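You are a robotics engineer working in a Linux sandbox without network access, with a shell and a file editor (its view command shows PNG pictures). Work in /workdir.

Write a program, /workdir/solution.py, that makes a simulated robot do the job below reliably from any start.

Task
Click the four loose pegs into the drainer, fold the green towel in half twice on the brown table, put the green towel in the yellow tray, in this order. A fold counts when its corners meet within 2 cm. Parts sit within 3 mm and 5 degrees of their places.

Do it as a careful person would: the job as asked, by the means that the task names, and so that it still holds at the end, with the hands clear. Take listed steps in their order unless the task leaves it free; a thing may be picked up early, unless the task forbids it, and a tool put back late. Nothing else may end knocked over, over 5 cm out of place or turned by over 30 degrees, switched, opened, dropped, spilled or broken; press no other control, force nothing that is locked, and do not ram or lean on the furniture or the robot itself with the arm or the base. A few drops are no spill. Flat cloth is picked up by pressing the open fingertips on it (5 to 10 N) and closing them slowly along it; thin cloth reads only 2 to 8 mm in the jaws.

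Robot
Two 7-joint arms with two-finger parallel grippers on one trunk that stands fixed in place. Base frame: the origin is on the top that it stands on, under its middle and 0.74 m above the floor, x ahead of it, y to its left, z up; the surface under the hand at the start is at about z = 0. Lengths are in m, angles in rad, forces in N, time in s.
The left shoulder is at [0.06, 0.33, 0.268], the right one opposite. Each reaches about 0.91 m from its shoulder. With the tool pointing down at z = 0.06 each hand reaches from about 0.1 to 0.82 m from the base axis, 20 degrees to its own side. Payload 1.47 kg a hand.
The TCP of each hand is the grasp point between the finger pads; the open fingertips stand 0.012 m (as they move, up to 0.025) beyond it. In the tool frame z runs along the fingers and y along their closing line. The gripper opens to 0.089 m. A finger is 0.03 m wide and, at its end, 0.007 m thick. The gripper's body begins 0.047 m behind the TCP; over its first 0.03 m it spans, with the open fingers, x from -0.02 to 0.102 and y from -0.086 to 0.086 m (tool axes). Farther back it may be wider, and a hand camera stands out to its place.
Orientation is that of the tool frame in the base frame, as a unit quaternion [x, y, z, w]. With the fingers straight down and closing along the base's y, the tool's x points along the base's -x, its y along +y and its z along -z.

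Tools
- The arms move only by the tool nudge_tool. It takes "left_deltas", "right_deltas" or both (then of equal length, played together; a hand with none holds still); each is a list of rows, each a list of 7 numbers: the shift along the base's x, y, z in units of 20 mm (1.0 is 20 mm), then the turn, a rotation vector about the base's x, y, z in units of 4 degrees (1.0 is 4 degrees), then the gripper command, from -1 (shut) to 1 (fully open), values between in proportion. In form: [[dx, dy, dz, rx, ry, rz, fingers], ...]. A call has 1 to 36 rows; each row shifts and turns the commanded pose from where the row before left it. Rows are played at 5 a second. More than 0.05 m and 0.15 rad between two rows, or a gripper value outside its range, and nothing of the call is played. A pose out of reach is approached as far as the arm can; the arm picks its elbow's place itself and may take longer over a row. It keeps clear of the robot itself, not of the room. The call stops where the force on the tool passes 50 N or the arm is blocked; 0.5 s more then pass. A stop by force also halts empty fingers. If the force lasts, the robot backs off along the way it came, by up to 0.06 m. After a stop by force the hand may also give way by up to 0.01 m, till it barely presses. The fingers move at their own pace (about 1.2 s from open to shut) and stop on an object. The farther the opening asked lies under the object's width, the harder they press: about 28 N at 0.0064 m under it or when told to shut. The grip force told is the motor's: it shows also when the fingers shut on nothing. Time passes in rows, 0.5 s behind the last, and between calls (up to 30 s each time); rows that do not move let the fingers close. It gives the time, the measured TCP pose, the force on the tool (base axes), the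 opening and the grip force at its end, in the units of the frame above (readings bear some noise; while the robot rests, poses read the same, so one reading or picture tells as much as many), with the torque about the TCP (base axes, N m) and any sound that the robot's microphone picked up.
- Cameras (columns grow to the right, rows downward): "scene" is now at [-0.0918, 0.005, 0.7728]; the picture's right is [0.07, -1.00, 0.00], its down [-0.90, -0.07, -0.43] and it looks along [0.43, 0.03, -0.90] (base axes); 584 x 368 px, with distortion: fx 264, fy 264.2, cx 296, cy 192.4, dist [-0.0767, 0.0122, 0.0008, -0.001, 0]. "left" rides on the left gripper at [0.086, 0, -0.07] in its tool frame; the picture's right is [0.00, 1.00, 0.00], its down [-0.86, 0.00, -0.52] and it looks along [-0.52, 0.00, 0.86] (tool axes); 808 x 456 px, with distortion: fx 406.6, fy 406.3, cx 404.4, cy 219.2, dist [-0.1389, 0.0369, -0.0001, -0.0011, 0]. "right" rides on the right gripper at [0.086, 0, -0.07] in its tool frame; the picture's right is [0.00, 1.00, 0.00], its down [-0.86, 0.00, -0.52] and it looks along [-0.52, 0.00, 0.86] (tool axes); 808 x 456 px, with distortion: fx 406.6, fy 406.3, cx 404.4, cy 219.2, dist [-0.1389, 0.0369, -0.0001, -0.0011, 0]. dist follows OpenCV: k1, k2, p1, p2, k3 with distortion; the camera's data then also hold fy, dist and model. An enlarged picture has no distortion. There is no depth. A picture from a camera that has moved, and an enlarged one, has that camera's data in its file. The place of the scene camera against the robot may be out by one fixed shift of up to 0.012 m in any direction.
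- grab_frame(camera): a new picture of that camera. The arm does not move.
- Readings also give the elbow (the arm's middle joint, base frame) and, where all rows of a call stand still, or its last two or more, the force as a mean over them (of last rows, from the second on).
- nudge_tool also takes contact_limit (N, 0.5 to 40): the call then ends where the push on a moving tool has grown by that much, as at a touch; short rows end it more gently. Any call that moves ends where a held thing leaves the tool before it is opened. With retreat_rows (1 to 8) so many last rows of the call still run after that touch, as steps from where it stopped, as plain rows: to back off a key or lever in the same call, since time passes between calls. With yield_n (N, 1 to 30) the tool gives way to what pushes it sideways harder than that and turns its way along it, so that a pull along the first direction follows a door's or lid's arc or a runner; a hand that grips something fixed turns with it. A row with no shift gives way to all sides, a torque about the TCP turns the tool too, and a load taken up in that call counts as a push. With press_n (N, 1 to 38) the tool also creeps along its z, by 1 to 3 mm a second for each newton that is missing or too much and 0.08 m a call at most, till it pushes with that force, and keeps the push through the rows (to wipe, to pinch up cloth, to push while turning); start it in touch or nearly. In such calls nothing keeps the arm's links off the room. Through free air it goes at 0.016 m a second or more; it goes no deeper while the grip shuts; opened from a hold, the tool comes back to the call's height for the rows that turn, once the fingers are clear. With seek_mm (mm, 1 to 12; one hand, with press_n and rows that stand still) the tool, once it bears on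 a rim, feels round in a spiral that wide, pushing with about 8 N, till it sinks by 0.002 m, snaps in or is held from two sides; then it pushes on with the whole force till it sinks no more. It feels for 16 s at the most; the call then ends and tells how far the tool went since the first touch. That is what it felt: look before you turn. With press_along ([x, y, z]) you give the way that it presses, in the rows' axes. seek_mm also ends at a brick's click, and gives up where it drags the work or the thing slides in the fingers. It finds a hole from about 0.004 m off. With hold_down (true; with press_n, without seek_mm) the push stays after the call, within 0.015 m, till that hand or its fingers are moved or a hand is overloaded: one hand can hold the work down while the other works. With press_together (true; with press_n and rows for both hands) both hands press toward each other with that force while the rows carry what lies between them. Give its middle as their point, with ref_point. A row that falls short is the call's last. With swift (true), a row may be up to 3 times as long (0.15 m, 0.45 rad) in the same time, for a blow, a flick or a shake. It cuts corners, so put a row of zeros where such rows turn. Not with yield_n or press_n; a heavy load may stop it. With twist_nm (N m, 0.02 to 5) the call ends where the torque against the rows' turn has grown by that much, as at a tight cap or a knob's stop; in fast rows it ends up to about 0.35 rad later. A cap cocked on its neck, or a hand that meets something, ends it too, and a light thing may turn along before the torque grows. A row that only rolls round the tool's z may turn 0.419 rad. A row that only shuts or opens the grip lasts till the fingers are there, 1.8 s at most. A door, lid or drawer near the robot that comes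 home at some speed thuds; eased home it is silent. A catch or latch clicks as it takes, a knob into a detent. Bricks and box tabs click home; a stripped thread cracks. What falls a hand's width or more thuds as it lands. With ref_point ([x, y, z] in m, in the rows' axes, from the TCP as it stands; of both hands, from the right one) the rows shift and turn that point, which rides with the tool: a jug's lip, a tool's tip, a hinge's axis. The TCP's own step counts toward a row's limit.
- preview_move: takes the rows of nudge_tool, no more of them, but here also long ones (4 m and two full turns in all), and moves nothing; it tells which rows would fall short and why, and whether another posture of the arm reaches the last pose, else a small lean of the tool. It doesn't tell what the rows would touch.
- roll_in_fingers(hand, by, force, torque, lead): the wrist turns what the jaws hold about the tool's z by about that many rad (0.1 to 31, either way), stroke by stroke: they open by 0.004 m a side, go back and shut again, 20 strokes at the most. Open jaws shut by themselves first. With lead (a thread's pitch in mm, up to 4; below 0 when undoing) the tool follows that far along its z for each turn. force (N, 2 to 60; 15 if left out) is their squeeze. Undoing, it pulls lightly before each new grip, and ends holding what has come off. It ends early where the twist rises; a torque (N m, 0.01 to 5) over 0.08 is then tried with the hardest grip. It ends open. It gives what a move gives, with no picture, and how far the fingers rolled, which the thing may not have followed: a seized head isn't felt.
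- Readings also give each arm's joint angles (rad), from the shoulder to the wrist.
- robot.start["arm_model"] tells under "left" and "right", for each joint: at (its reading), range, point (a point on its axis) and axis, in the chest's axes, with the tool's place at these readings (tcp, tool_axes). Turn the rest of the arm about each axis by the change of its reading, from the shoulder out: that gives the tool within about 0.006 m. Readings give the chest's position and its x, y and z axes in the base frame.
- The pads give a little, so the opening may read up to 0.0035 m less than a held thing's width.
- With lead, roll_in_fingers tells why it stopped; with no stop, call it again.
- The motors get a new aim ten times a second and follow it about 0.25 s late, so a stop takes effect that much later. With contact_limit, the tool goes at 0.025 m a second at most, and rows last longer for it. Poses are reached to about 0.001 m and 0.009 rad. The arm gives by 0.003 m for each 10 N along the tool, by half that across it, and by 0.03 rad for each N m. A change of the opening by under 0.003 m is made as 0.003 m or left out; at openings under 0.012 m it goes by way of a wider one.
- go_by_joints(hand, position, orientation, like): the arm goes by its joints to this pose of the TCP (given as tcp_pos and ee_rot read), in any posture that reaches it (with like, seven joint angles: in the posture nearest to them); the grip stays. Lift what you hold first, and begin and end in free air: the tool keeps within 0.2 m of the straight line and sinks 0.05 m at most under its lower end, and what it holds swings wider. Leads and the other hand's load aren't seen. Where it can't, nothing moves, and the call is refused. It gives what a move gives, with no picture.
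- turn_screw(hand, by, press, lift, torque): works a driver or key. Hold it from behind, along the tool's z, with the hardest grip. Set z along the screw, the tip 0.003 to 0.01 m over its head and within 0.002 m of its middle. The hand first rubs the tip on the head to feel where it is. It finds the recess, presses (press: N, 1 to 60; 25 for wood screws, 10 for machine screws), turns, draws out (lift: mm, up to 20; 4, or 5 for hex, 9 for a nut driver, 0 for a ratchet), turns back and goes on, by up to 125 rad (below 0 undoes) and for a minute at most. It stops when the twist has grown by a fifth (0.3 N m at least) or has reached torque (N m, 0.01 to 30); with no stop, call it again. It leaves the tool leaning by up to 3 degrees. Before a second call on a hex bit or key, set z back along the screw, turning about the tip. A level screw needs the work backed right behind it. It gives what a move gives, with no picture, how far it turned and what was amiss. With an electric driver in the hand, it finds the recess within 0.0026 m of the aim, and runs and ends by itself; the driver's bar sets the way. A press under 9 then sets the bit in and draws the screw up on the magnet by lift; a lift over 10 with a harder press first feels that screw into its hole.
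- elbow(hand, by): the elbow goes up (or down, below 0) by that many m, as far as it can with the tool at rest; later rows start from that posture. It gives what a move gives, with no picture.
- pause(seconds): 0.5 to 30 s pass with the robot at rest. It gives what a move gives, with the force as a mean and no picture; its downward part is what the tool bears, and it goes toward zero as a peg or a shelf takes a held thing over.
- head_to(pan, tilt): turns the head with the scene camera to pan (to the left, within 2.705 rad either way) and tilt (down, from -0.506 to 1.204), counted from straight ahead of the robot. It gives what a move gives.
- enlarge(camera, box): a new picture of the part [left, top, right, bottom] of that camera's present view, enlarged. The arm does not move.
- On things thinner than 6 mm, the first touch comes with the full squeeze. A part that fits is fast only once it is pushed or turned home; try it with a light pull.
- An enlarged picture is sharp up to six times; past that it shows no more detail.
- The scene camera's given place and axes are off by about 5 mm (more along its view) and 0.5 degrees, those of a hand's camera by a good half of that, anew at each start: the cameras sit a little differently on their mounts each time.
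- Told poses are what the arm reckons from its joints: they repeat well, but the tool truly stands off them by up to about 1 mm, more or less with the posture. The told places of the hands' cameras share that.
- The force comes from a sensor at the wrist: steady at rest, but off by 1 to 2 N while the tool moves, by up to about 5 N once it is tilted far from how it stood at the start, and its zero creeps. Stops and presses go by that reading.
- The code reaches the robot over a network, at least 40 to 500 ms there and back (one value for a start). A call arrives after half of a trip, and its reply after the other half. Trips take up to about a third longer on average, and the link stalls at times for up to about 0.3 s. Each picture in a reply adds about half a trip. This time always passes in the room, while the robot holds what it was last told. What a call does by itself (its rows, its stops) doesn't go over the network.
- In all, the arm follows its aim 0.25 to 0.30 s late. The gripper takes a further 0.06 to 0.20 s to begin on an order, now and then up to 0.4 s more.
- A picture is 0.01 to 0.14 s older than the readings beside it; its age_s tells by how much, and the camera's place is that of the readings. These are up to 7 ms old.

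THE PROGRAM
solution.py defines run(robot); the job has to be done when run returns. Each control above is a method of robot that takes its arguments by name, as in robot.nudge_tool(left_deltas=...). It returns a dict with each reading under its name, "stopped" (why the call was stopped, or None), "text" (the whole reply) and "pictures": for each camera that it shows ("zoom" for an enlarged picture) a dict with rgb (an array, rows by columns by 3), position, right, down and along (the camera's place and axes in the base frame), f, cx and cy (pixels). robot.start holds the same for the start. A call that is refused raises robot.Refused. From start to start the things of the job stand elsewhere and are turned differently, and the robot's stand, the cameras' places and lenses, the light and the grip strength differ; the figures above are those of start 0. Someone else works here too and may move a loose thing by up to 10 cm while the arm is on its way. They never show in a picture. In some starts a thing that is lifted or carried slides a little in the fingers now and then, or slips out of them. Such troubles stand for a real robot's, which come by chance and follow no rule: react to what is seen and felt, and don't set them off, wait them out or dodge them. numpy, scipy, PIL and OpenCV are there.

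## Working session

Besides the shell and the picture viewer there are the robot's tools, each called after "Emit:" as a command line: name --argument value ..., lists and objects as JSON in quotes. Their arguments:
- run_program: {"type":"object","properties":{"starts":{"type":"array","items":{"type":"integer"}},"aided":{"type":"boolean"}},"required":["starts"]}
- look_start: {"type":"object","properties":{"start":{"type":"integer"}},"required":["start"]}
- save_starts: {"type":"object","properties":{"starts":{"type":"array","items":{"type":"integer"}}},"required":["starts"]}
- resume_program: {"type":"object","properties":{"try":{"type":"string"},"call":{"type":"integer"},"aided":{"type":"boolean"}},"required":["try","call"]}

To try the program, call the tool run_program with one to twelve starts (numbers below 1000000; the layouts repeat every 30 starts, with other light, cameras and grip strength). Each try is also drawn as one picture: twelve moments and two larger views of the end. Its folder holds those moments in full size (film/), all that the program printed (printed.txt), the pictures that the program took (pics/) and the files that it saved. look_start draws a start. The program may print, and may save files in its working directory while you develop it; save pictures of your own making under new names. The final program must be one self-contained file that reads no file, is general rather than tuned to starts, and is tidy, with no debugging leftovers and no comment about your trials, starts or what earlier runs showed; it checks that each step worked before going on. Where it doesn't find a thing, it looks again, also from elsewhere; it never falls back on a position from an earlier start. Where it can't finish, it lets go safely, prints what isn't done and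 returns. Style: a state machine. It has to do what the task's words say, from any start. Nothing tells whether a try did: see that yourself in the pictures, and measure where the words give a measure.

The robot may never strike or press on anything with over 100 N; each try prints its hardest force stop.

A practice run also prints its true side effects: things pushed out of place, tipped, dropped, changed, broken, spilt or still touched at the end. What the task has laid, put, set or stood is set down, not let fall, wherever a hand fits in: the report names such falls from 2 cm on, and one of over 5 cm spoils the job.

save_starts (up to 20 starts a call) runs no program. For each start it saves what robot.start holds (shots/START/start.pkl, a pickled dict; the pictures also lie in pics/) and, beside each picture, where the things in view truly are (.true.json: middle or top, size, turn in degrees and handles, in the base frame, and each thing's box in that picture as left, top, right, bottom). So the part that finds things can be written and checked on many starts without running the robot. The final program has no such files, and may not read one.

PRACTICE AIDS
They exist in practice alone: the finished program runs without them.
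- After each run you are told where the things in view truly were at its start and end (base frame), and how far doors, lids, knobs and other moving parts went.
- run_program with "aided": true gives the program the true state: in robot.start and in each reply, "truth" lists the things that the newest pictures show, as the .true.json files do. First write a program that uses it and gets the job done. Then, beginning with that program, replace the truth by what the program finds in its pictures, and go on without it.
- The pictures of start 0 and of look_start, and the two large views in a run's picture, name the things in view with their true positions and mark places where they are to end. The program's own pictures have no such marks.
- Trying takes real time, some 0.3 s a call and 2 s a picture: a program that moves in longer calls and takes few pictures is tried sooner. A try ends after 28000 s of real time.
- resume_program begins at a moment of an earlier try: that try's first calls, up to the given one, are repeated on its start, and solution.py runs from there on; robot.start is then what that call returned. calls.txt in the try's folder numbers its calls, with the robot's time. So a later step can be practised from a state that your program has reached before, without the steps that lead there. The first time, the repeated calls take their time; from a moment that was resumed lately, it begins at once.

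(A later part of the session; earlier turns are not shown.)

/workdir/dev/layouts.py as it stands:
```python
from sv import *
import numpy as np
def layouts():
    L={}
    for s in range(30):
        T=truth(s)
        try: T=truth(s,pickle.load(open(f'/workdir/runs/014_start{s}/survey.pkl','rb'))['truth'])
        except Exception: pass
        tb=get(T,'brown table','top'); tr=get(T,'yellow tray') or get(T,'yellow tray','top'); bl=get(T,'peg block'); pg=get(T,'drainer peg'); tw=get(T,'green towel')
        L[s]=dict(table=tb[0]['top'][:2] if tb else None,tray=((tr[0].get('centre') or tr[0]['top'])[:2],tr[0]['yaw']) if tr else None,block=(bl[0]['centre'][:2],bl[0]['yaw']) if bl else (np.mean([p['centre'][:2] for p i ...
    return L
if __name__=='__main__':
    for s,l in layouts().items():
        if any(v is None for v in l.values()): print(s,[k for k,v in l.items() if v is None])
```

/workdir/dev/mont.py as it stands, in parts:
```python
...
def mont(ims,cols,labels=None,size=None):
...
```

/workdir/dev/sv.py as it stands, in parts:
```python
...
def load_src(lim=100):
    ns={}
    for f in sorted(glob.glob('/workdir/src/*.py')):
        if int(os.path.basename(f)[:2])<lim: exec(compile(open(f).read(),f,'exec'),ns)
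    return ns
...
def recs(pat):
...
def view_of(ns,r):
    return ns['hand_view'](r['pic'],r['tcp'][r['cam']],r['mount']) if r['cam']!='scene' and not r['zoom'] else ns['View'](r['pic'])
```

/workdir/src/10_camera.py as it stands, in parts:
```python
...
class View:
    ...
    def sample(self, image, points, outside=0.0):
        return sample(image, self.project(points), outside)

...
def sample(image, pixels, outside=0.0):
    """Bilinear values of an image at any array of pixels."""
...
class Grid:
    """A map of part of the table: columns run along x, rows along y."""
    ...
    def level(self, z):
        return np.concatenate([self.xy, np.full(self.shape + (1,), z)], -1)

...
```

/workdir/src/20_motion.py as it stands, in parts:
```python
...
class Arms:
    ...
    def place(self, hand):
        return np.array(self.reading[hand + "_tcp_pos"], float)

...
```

```bash
cd /workdir/dev; cat >> layouts.py <<'E'
def boxes(ns,l):
    Box=ns['Box']; flip=l['table'][0]>.25
    tb=Box(np.array(l['table']),0.,ns['TABLE_SIZE']); tr=Box(np.array(l['tray'][0]),np.radians(l['tray'][1]+90),ns['TRAY_SIZE'])
    dr=Box(np.array([.225 if l['table'][0]>.14 else .175,l['table'][1]+(.285 if flip else -.285)]),0.,ns['PLATE_SIZE']); bl=Box(np.array(l['block'][0]),np.radians(l['block'][1]),ns['BLOCK_SIZE'])
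    return tb,tr,dr,bl
def draw(ns,l,k=330):
    import cv2
    im=np.full((int(.8*k),int(1.45*k),3),255,np.uint8); px=lambda p:(int((.725-p[1])*k),int((.7-p[0])*k))
    for b,c in zip(boxes(ns,l),((170,200,230),(0,210,230),(120,60,30),(60,140,220))):
        cv2.fillPoly(im,[np.array([px(p) for p in b.place(b.size/2*np.array([(1,1),(1,-1),(-1,-1),(-1,1)]))])],c)
    for h in ns['HANDS']:
        cv2.circle(im,px(ns['BASE'][h]),int(.063*k),(90,90,90),-1); cv2.circle(im,px(ns['BASE'][h]),int(.21*k),(150,150,150),1); cv2.circle(im,px(ns['BASE'][h]),int(.68*k),(0,0,255),1)
    cv2.rectangle(im,px((.075,.04)),px((-.075,-.04)),(60,60,60),-1)
    cv2.polylines(im,[np.array([px(p) for p in l['towel']])],True,(0,160,0),2)
    return im,px
E
python - <<'E'
from layouts import *; from mont import *
ns=load_src(); L=layouts()
cv2.imwrite('/workdir/view/a.png',mont([draw(ns,l,270)[0] for l in L.values()],5,list(L)))
E
```

```text
(no output)
```

View /workdir/view/a.png

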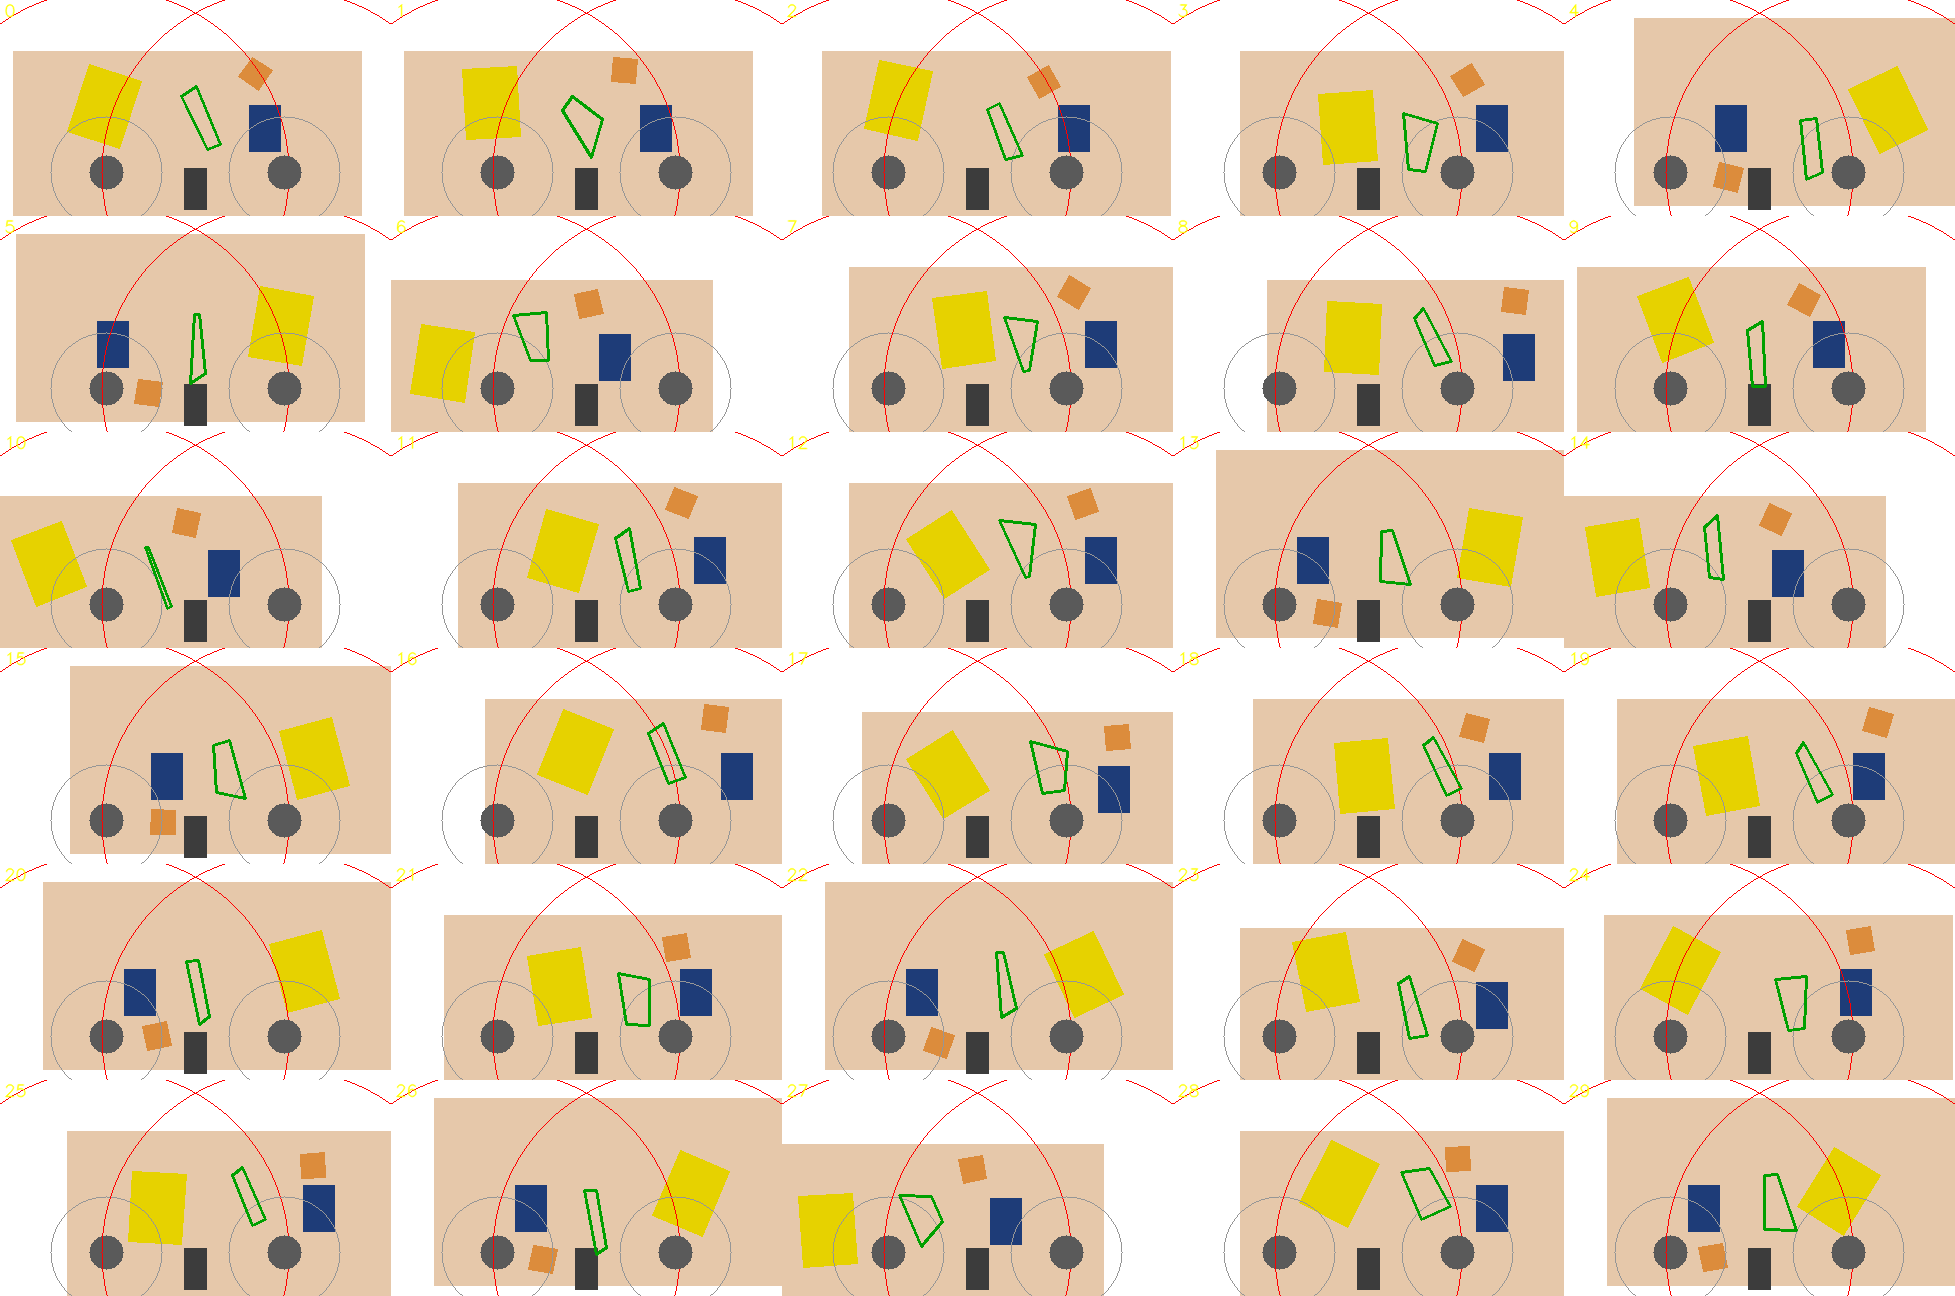

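```bash
cd /workdir
cd dev; python - <<'E'
from layouts import *; from mont import *
ns=load_src(); globals().update(ns); L=layouts(); ims=[]
for d in sorted(glob.glob('/workdir/runs/01[78]_start*')):
    s=int(d.split('start')[-1]); R=recs(os.path.basename(d)); c=np.mean(L[s%30]['towel'],0)[:2]
    g=Grid(c-[.16,.11],c+[.16,.11],.001); v=view_of(ns,R[3 if c[1]>0 else 4])
    im=v.sample(v.rgb,g.level(.01)); r,gr,b=cv2.split(cv2.GaussianBlur(im.astype(np.float32),(0,0),.8))
    f=np.clip(((gr-r)/(gr+r+10)+.25)*700,0,255).astype(np.uint8)
    ims+=[im[:,:,::-1].copy(),cv2.applyColorMap(f,cv2.COLORMAP_TURBO)]
cv2.imwrite('/workdir/view/a.png',mont(ims,6))
E
```

```text
(no output)
```

View /workdir/view/a.png

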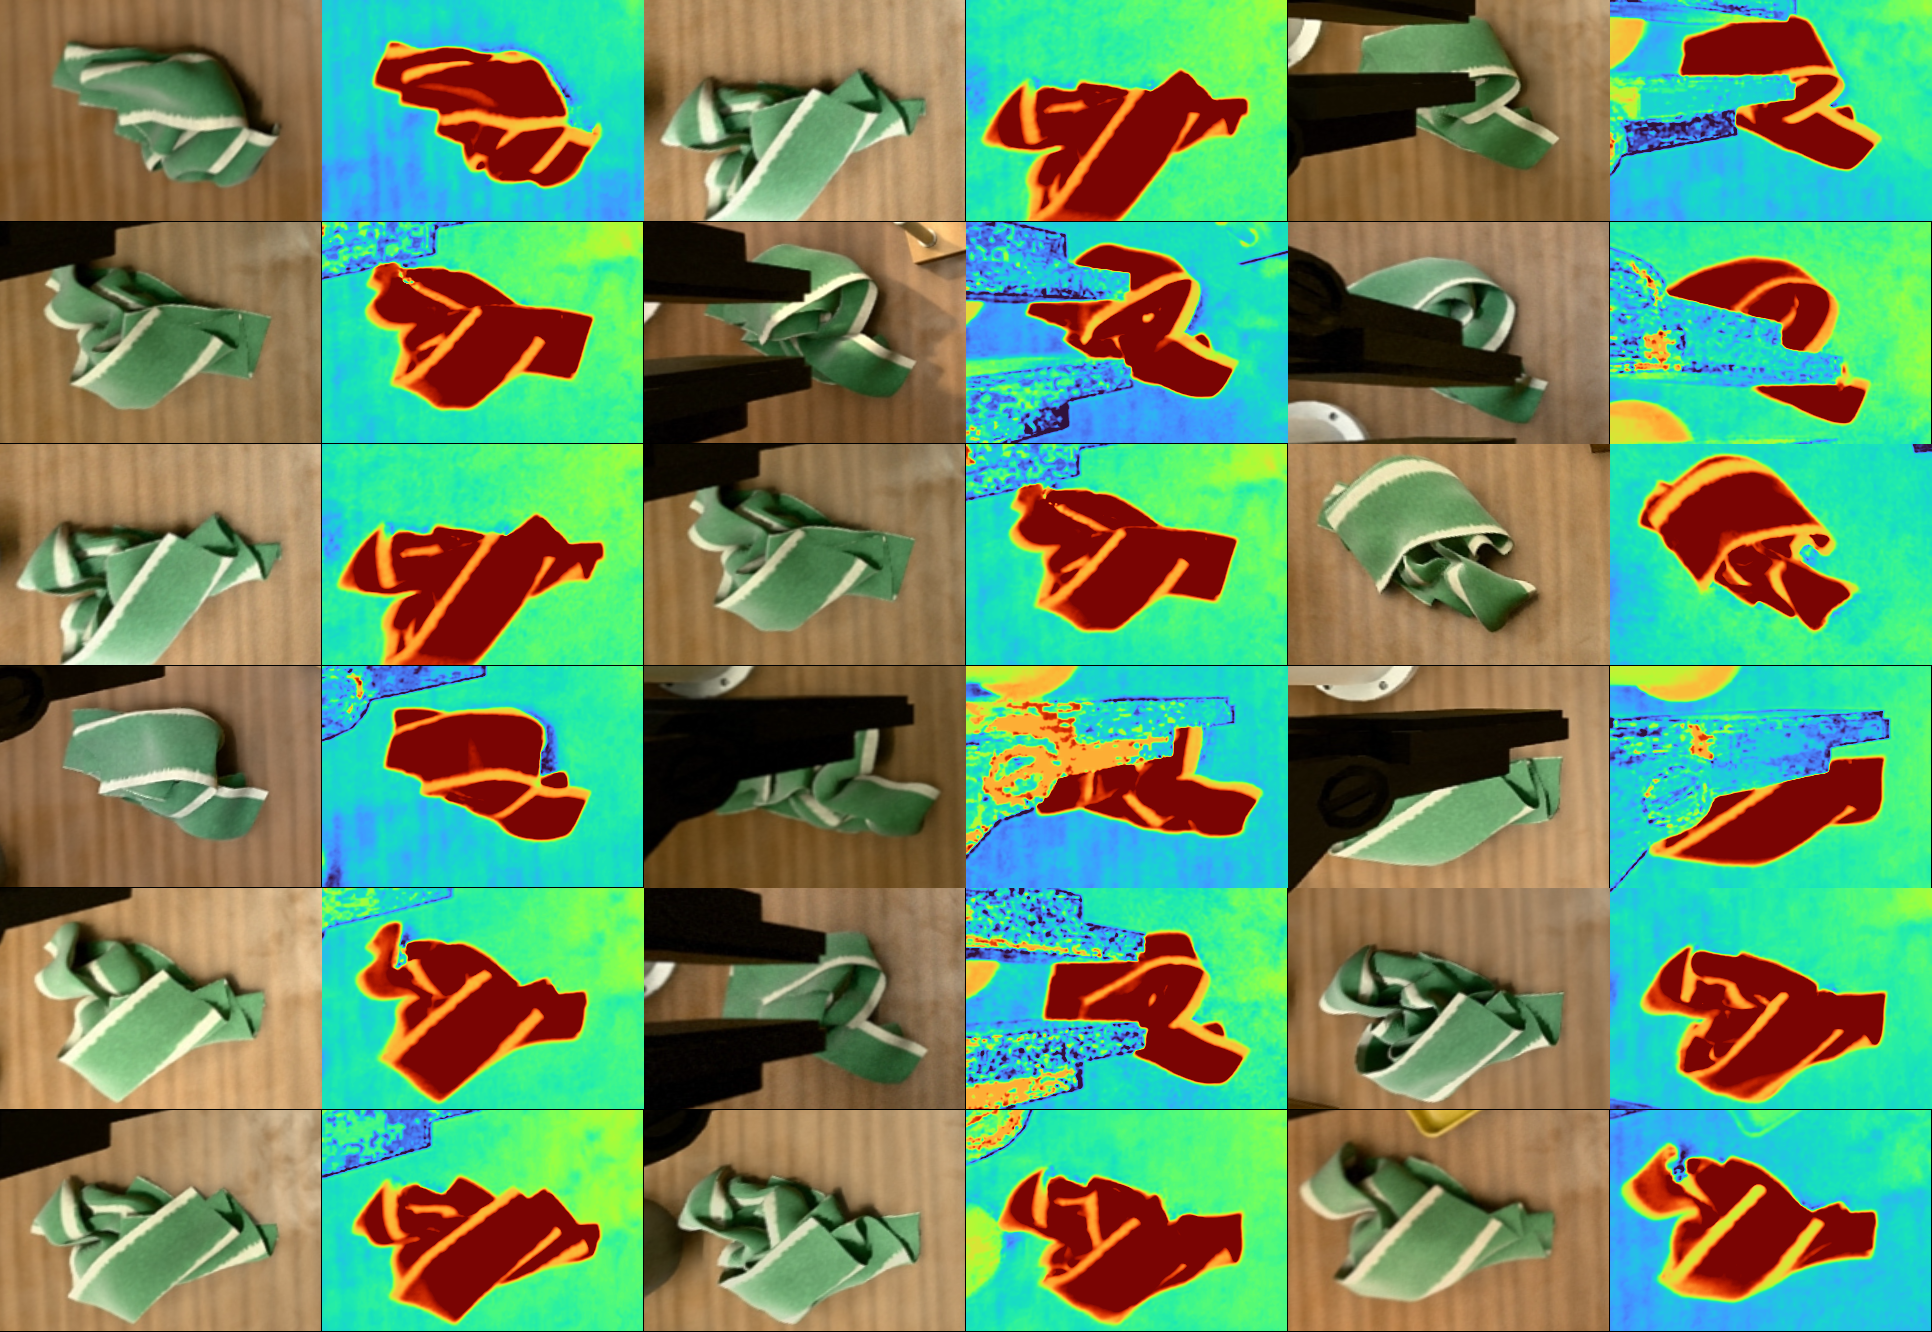

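```bash
cd /workdir && ls src dev runs | head -100 && wc -l src/*.py
```

```text
dev:
__pycache__
build.py
chk1.py
fit_fingers.py
layouts.py
lib0.py
mont.py
rec.py
show.py
sv.py
t1.py
t_pegs.py
t_survey.py
vw.py

runs:
003_start0
004_start0
005_start0
006_start0
007_start0
008_start0
009_start0
010_start0
011_start0
012_start5
012_start8
013_start5
014_start0
014_start10
014_start15
014_start19
014_start2
014_start24
014_start27
014_start3
014_start4
014_start5
014_start6
014_start8
015_start0
015_start19
015_start5
016_start0
016_start5
017_start30
017_start35
017_start38
017_start45
017_start48
017_start57
018_start35
018_start45
018_start61
018_start62
018_start63
018_start64
018_start73
018_start77
018_start80
018_start82
018_start86
018_start89
019_start45

src:
00_head.py
10_camera.py
20_motion.py
30_things.py
50_job.py
55_pegs.py
90_run.py
   53 src/00_head.py
  164 src/10_camera.py
  176 src/20_motion.py
  203 src/30_things.py
   57 src/50_job.py
  139 src/55_pegs.py
   31 src/90_run.py
  823 total
```

```bash
cd /workdir && cat src/00_head.py src/10_camera.py src/20_motion.py
```

```text
"""Click four pegs into the drainer, spread and fold the towel twice, and lay it in the tray."""
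import itertools
from collections import namedtuple
from functools import cached_property

import cv2
import numpy as np
from scipy import ndimage, optimize
from scipy.spatial.transform import Rotation

# ---------------------------------------------------------------- the robot (m, rad)
HANDS = ("left", "right")
SIDE = {"left": 1.0, "right": -1.0}
OTHER = {"left": "right", "right": "left"}
BASE = {hand: np.array([0.06, 0.33 * SIDE[hand]]) for hand in HANDS}
SHOULDER_Z, UPPER_ARM, FOREARM = 0.268, 0.2977, 0.3512
WRIST_BACK, WRIST_ASIDE = 0.247, 0.076
MAX_OPENING = 0.089
ROW_SHIFT, ROW_TURN, MAX_ROWS = 0.02, np.radians(4.0), 36
UP = np.array([0.0, 0.0, 1.0])


class Setback(Exception):
    """A step did not work; the state machine looks again and decides how to go on."""


def wrap(angle):
    return (angle + np.pi) % (2 * np.pi) - np.pi


def unit(vector):
    return np.asarray(vector, float) / np.maximum(np.linalg.norm(vector, axis=-1, keepdims=True), 1e-9)


def heading(vector):
    return np.arctan2(vector[1], vector[0])


def direction(angle):
    return np.stack([np.cos(angle), np.sin(angle)], -1)


def across(vector):
    return np.asarray(vector)[..., 1::-1] * (-1.0, 1.0)


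def at(xy, z):
    xy = np.asarray(xy, float)[..., :2]
    return np.concatenate([xy, np.broadcast_to(z, xy.shape[:-1])[..., None]], -1)


def distance(a, b):
    return float(np.linalg.norm(np.asarray(a, float) - np.asarray(b, float)))
# ---------------------------------------------------------------- cameras
CAMERA_PLACE = np.array([0.086, 0.0, -0.07])
CAMERA_AXES = np.array([[0.0, 1.0, 0.0], [-0.8564, 0.0, -0.5163], [-0.5163, 0.0, 0.8564]])
MOUNT_SPREAD = np.array([0.0016, 0.0016, 0.004, 0.004, 0.004, 0.004])
# Edges of a fully open finger as its camera sees them (tool axes), with the number of points taken on each.
FINGER_EDGES = (((0.015, 0.0521, -0.002), (0.015, 0.0521, 0.0087), 8),
                ((0.015, 0.0511, 0.0107), (0.015, 0.0481, 0.0107), 4),
                ((0.011, 0.0445, 0.0105), (-0.011, 0.0445, 0.0105), 10),
                ((-0.0145, 0.0445, 0.0065), (-0.0145, 0.0445, -0.016), 10))


class View:
    """A picture with its camera's geometry; shift and turn (base axes) correct the told place and axes."""

    def __init__(self, picture, shift=0.0, turn=np.eye(3)):
        self.rgb = np.ascontiguousarray(picture["rgb"], np.uint8)
        self.shift, self.turn = shift, turn
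        self.axes = np.array([picture[key] for key in ("right", "down", "along")], float) @ turn.T
        self.position = np.array(picture["position"], float) + shift
        self.focal = np.array([picture["f"], picture.get("fy", picture["f"])], float)
        self.centre = np.array([picture["cx"], picture["cy"]], float)
        self.dist = np.array(picture.get("dist", np.zeros(5)), float)
        self.size = np.array(self.rgb.shape[1::-1])

    def _distort(self, xy):
        k1, k2, p1, p2, k3 = self.dist
        x, y = xy[..., 0], xy[..., 1]
        r2 = np.minimum(x * x + y * y, 3.0)
        gain = 1 + r2 * (k1 + r2 * (k2 + r2 * k3))
        return np.stack([x * gain + 2 * p1 * x * y + p2 * (r2 + 2 * x * x),
                         y * gain + p1 * (r2 + 2 * y * y) + 2 * p2 * x * y], -1)

    def project_local(self, local):
        depth = np.maximum(local[..., 2:], 1e-4)
        return self._distort(local[..., :2] / depth) * self.focal + self.centre

    def project(self, points):
        return self.project_local((np.asarray(points, float) - self.position) @ self.axes.T)

    def rays(self, pixels):
        seen = (np.asarray(pixels, float) - self.centre) / self.focal
        xy = seen.copy()
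        for _ in range(12):
            xy += seen - self._distort(xy)
        return np.concatenate([xy, np.ones_like(xy[..., :1])], -1) @ self.axes

    def on_level(self, pixels, z=0.0):
        """Where the pixels' rays meet the level z, as x and y."""
        rays = self.rays(pixels)
        return self.position[:2] + rays[..., :2] * (z - self.position[2]) / np.minimum(rays[..., 2:], -1e-3)

    def shows(self, pixels, margin=0.0):
        return np.all((pixels >= margin) & (pixels <= self.size - 1 - margin), -1)

    def sample(self, image, points, outside=0.0):
        return sample(image, self.project(points), outside)

    @cached_property
    def colours(self):
        """Red, green and blue, lightly smoothed."""
        return cv2.split(cv2.GaussianBlur(self.rgb.astype(np.float32), (0, 0), 0.8))

    @cached_property
    def edge_tensor(self):
        tones = [16 * np.sqrt(plane + 4) for plane in self.colours]
        du = [cv2.Sobel(plane, -1, 1, 0, scale=0.125) for plane in tones]
        dv = [cv2.Sobel(plane, -1, 0, 1, scale=0.125) for plane in tones]
        return cv2.merge([sum(a * b for a, b in zip(*pair)) for pair in ((du, du), (du, dv), (dv, dv))])

    def edge_match(self, points, tangents):
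        """From -1 to 1 for each point of an outline: how well the picture shows an edge that runs its way."""
        pixels = self.project(points)
        run = self.project(points + 1e-3 * tangents) - pixels
        u, v = np.moveaxis(run / (np.linalg.norm(run, axis=-1, keepdims=True) + 1e-9), -1, 0)
        uu, uv, vv = np.moveaxis(sample(self.edge_tensor, pixels), -1, 0)
        along = np.maximum(uu * u * u + 2 * uv * u * v + vv * v * v, 0)
        over, along = np.sqrt(np.maximum(uu + vv - along, 0)), np.sqrt(along)
        return (over - along) / (over + along + 7.0)


def hand_view(picture, tcp, mount):
    """A hand camera's picture, tied to the TCP's reading; mount corrects the camera in its own axes."""
    told = View(picture)
    place = tcp + (CAMERA_AXES @ CAMERA_PLACE + mount[:3]) @ told.axes
    return View(picture, place - told.position, Rotation.from_rotvec(mount[3:] @ told.axes).as_matrix())


def find_mount(view):
    """How a hand's camera truly sits, from the outline of its open fingers; None if that is not clear."""
    starts, ways, sides = (np.array(part) for part in zip(*[
        ((np.add(a, share * np.subtract(b, a))) * (1, side, 1), np.subtract(b, a) * (1, side, 1), side)
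        for side in (-1, 1) for a, b, count in FINGER_EDGES for share in np.linspace(0, 1, count)]))

    def project(points, scaled):
        mount = scaled * MOUNT_SPREAD
        local = (points - CAMERA_PLACE) @ CAMERA_AXES.T - mount[:3]
        return view.project_local(local @ Rotation.from_rotvec(mount[3:]).as_matrix())

    pixels = project(starts, np.zeros(6))
    tangents = project(starts + 0.01 * ways, np.zeros(6)) - pixels
    normals = tangents[:, ::-1] * (-1, 1) * (sides / np.linalg.norm(tangents, axis=1))[:, None]
    grey = cv2.GaussianBlur(view.rgb.mean(2).astype(np.float32), (0, 0), 1.0)

    def rise(image, places):
        return sample(image, places + normals) - sample(image, places - normals)

    shifts = np.array(list(itertools.product(range(-30, 31), repeat=2)))[:, None]
    votes = np.clip(rise(np.log(grey + 25), pixels + shifts), -0.1, 0.15)
    for side in (-1, 1):
        pixels[sides == side] += shifts[votes[:, sides == side].sum(1).argmax(), 0]
    steps = np.arange(-4, 4.01, 0.1)[:, None] * np.ones(len(pixels))
    for _ in range(3):
        rises = rise(grey, pixels + steps[..., None] * normals)
        edges = pixels + np.average(steps, 0, np.maximum(rises - 0.5 * rises.max(0), 1e-9))[:, None] * normals
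        clear = rises.max(0) > 3
        fit = optimize.least_squares(lambda m: np.r_[((project(starts, m) - edges) * normals).sum(1)[clear] / 0.6, m],
                                     np.zeros(6), loss="soft_l1")
        pixels = project(starts, fit.x)
    good = np.sum(np.abs(fit.fun[:-6]) < 1.5) > 0.62 * len(clear) and np.abs(fit.x).max() < 4.5
    return fit.x * MOUNT_SPREAD if good else None


def sample(image, pixels, outside=0.0):
    """Bilinear values of an image at any array of pixels."""
    flat = np.clip(pixels, -1e4, 1e4).reshape(-1, 2).astype(np.float32)
    count = len(flat)
    flat = np.resize(flat, (-(-count // 1024), 1024, 2))
    values = cv2.remap(image, flat, None, cv2.INTER_LINEAR, borderValue=(outside,) * 4)
    return values.reshape((-1,) + image.shape[2:])[:count].reshape(pixels.shape[:-1] + image.shape[2:])


class Grid:
    """A map of part of the table: columns run along x, rows along y."""

    def __init__(self, low, high, step):
        self.low, self.step = np.array(low, float), step
        counts = np.ceil((np.array(high) - self.low) / step).astype(int) + 1
        self.xy = self.low + step * np.stack(np.meshgrid(np.arange(counts[0]), np.arange(counts[1])), -1)
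        self.shape = self.xy.shape[:2]

    def level(self, z):
        return np.concatenate([self.xy, np.full(self.shape + (1,), z)], -1)

    def cell(self, xy):
        return (np.asarray(xy, float) - self.low) / self.step

    def place(self, cell):
        return self.low + self.step * np.asarray(cell, float)


def climb(score, start, steps, rounds=4, reach=2):
    """Maximises score (of an array of parameter sets) on ever finer grids; gives the parameters and their score."""
    best, steps = np.array(start, float), np.array(steps, float)
    for _ in range(rounds):
        trials = best + steps * np.array(list(itertools.product(range(-reach, reach + 1), repeat=len(best))))
        scores = score(trials)
        best, steps, reach = trials[scores.argmax()], steps / 2, min(reach, 2)
    return best, float(scores.max())


def peaks(values, radius, count):
    """Cells (column, row) of the highest local maxima of a map."""
    rows, columns = np.nonzero((values == ndimage.maximum_filter(values, 2 * radius + 1)) & (values > 0))
    return np.stack([columns, rows], 1)[np.argsort(-values[rows, columns])[:count]]
# ---------------------------------------------------------------- moving the arms
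Pose = namedtuple("Pose", "p az tilt", defaults=(0.0,))
Pose.__doc__ = "TCP place; az: where the hand's camera side points; tilt: lean of the fingers toward that side."


def tool_rotation(az, tilt=0.0):
    return Rotation.from_euler("yz", [np.pi + tilt, az - np.pi])


def radial(hand, point):
    """Direction from the arm's base to a point."""
    return heading(np.asarray(point)[:2] - BASE[hand])


def unwound(hand, pose):
    """The same pose, its azimuth counted so that the last joint never has to pass its stop."""
    outward = radial(hand, pose.p)
    return pose._replace(az=outward + wrap(pose.az - outward))


def blend(a, b, share):
    return Pose(*(x + (y - x) * share for x, y in zip(a, b)))


def swing(hand, start, end):
    """Poses that lead from start to end round the arm's own base instead of across it."""
    first, turn = radial(hand, start.p), wrap(radial(hand, end.p) - radial(hand, start.p))
    count = int(abs(turn) / 0.45) + 1
    end, poses = unwound(hand, end), []
    for share in np.arange(1, count + 1) / count:
        reach = np.interp(share, (0, 1), [distance(pose.p[:2], BASE[hand]) for pose in (start, end)])
        pose = blend(start, end, share)
        poses.append(pose._replace(p=at(BASE[hand] + reach * direction(first + share * turn), pose.p[2])))
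    return poses


class Arms:
    """The robot's controls, with the newest readings kept."""

    def __init__(self, robot):
        self.robot = robot
        self.reading = robot.start
        self.heard = ""
        self.mount = {hand: np.zeros(6) for hand in HANDS}
        self.asked = {hand: 0.0 if self.reading[hand + "_grasp_force"] > 3 else self.opening(hand) for hand in HANDS}

    def call(self, control, **arguments):
        try:
            reply = getattr(self.robot, control)(**arguments)
        except self.robot.Refused as refusal:
            raise Setback(f"{control} was refused: {refusal}") from None
        if "left_tcp_pos" in reply:
            self.reading = reply
        self.heard += str(reply.get("heard", ""))
        return reply

    # readings
    def place(self, hand):
        return np.array(self.reading[hand + "_tcp_pos"], float)

    def rotation(self, hand):
        return Rotation.from_quat(self.reading[hand + "_ee_rot"])

    def force(self, hand):
        return np.array(self.reading[hand + "_ft_force"], float)

    def opening(self, hand):
        return float(self.reading[hand + "_gripper_width"])

    def pose(self, hand):
        place, axes = self.place(hand), self.rotation(hand).as_matrix()
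        wound = radial(hand, place) + SIDE[hand] * self.reading[hand + "_joint angles"][6]
        az = wound + wrap(heading(axes[:, 1]) + np.pi / 2 - wound)
        return Pose(place, az, np.arctan2(axes[:2, 2] @ direction(az), -axes[2, 2]))

    # pictures
    def picture(self, camera):
        return self.call("grab_frame", camera=camera)["pictures"][camera]

    def look(self, camera):
        picture = self.picture(camera)
        return hand_view(picture, self.place(camera), self.mount[camera]) if camera in HANDS else View(picture)

    def enlarge(self, camera, view, points, margin):
        """An enlarged picture of the part of the present view that holds the points."""
        pixels = view.project(points)
        low = np.clip(pixels.min(0) - margin, 0, view.size - 24)
        high = np.clip(pixels.max(0) + margin, low + 20, view.size - 1)
        reply = self.call("enlarge", camera=camera, box=[int(v) for v in (*low, *high)])
        return View(reply["pictures"]["zoom"], view.shift, view.turn)

    # moves
    def _rows(self, ways, step):
        """Rows that take each hand through its poses, all hands in step."""
        tracks = {hand: [self.pose(hand)] for hand in ways}
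        for stage in zip(*ways.values()):
            legs = {hand: (tracks[hand][-1], unwound(hand, pose)) for hand, pose in zip(ways, stage)}
            length = max(max(distance(a.p, b.p) / step, np.hypot(b.az - a.az, b.tilt - a.tilt) / (3.2 * step))
                         for a, b in legs.values())
            count = max(1, int(np.ceil(length - 0.02)))
            for hand, (a, b) in legs.items():
                tracks[hand] += [blend(a, b, k / count) for k in range(1, count + 1)]
        rows = {}
        for hand, track in tracks.items():
            turns = [self.rotation(hand)] + [tool_rotation(pose.az, pose.tilt) for pose in track[1:]]
            fingers = self.fingers(self.asked[hand])
            rows[hand] = [[*((b.p - a.p) / ROW_SHIFT), *((s * r.inv()).as_rotvec() / ROW_TURN), fingers]
                          for a, b, r, s in zip(track, track[1:], turns, turns[1:])]
        return rows

    @staticmethod
    def fingers(opening):
        return float(np.clip(2 * opening / MAX_OPENING - 1, -1, 1))

    def play(self, rows, **options):
        """Plays rows; tells whether they ended at a touch that was asked for."""
        for first in range(0, len(next(iter(rows.values()))), MAX_ROWS):
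            part = {hand + "_deltas": np.array(part[first:first + MAX_ROWS], float).tolist()
                    for hand, part in rows.items()}
            reply = self.call("nudge_tool", **part, **options)
            if reply["stopped"]:
                if "as much as was asked" in reply["stopped"]:
                    return True
                raise Setback(reply["stopped"])
        return False

    def travel(self, ways, step=0.045, openings=None, slack=0.004, **options):
        """Moves one or both hands through lists of poses; tells whether a touch ended the move."""
        self.asked.update(openings or {})
        for _ in range(2):
            if self.play(self._rows(ways, step), **options):
                return True
            ways = {hand: way[-1:] for hand, way in ways.items() if distance(self.place(hand), way[-1].p) > slack}
            if not ways:
                return False
        raise Setback(f"the {' and '.join(ways)} hand fell short of its aim")

    def go(self, hand, *poses, opening=None, **options):
        return self.travel({hand: poses}, openings=None if opening is None else {hand: opening}, **options)

    def swing_to(self, hand, pose, *then, **options):
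        return self.go(hand, *swing(hand, self.pose(hand), pose), *then, **options)

    def press(self, hand, force, rows, shift=(0.0, 0.0), **options):
        """Pushes straight down with that force, meanwhile shifting sideways."""
        row = [*(np.asarray(shift) / rows / ROW_SHIFT), 0, 0, 0, 0, self.fingers(self.asked[hand])]
        self.play({hand: [row] * rows}, press_n=force, press_along=[0, 0, -1], **options)

    def shifted(self, hand, shift):
        pose = self.pose(hand)
        return pose._replace(p=pose.p + np.asarray(shift, float))

    def grip(self, openings, rows=1, lead=0, **options):
        """Sets the jaws of one or both hands, over so many rows, after lead rows at rest."""
        self.play({hand: [[0] * 6 + [self.fingers(width)] for width in
                          [self.asked[hand]] * lead + list(np.linspace(self.asked[hand], opening, rows + 1)[1:])]
                   for hand, opening in openings.items()}, **options)
        self.asked.update(openings)

    def reachable(self, ways):
        """Asks the robot whether the hands can go through these poses from where they are."""
        rows = self._rows(ways, 0.3)
        try:
            reply = self.call("preview_move", **{hand + "_deltas": np.array(part).tolist() for hand, part in rows.items()})
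        except Setback:
            return False
        return "fall short" not in reply["text"]

    def take_posture(self, hand, pose):
        """Goes to a pose by the joints, into the posture with the elbow straight up."""
        outward = radial(hand, pose.p)
        like = [-SIDE[hand] * outward, -0.5, 0.0, 2.1, 0.0, 1.4, SIDE[hand] * wrap(pose.az - outward)]
        reply = self.call("go_by_joints", hand=hand, position=pose.p.tolist(),
                          orientation=tool_rotation(pose.az, pose.tilt).as_quat().tolist(), like=like)
        if reply["stopped"]:
            raise Setback(reply["stopped"])
```

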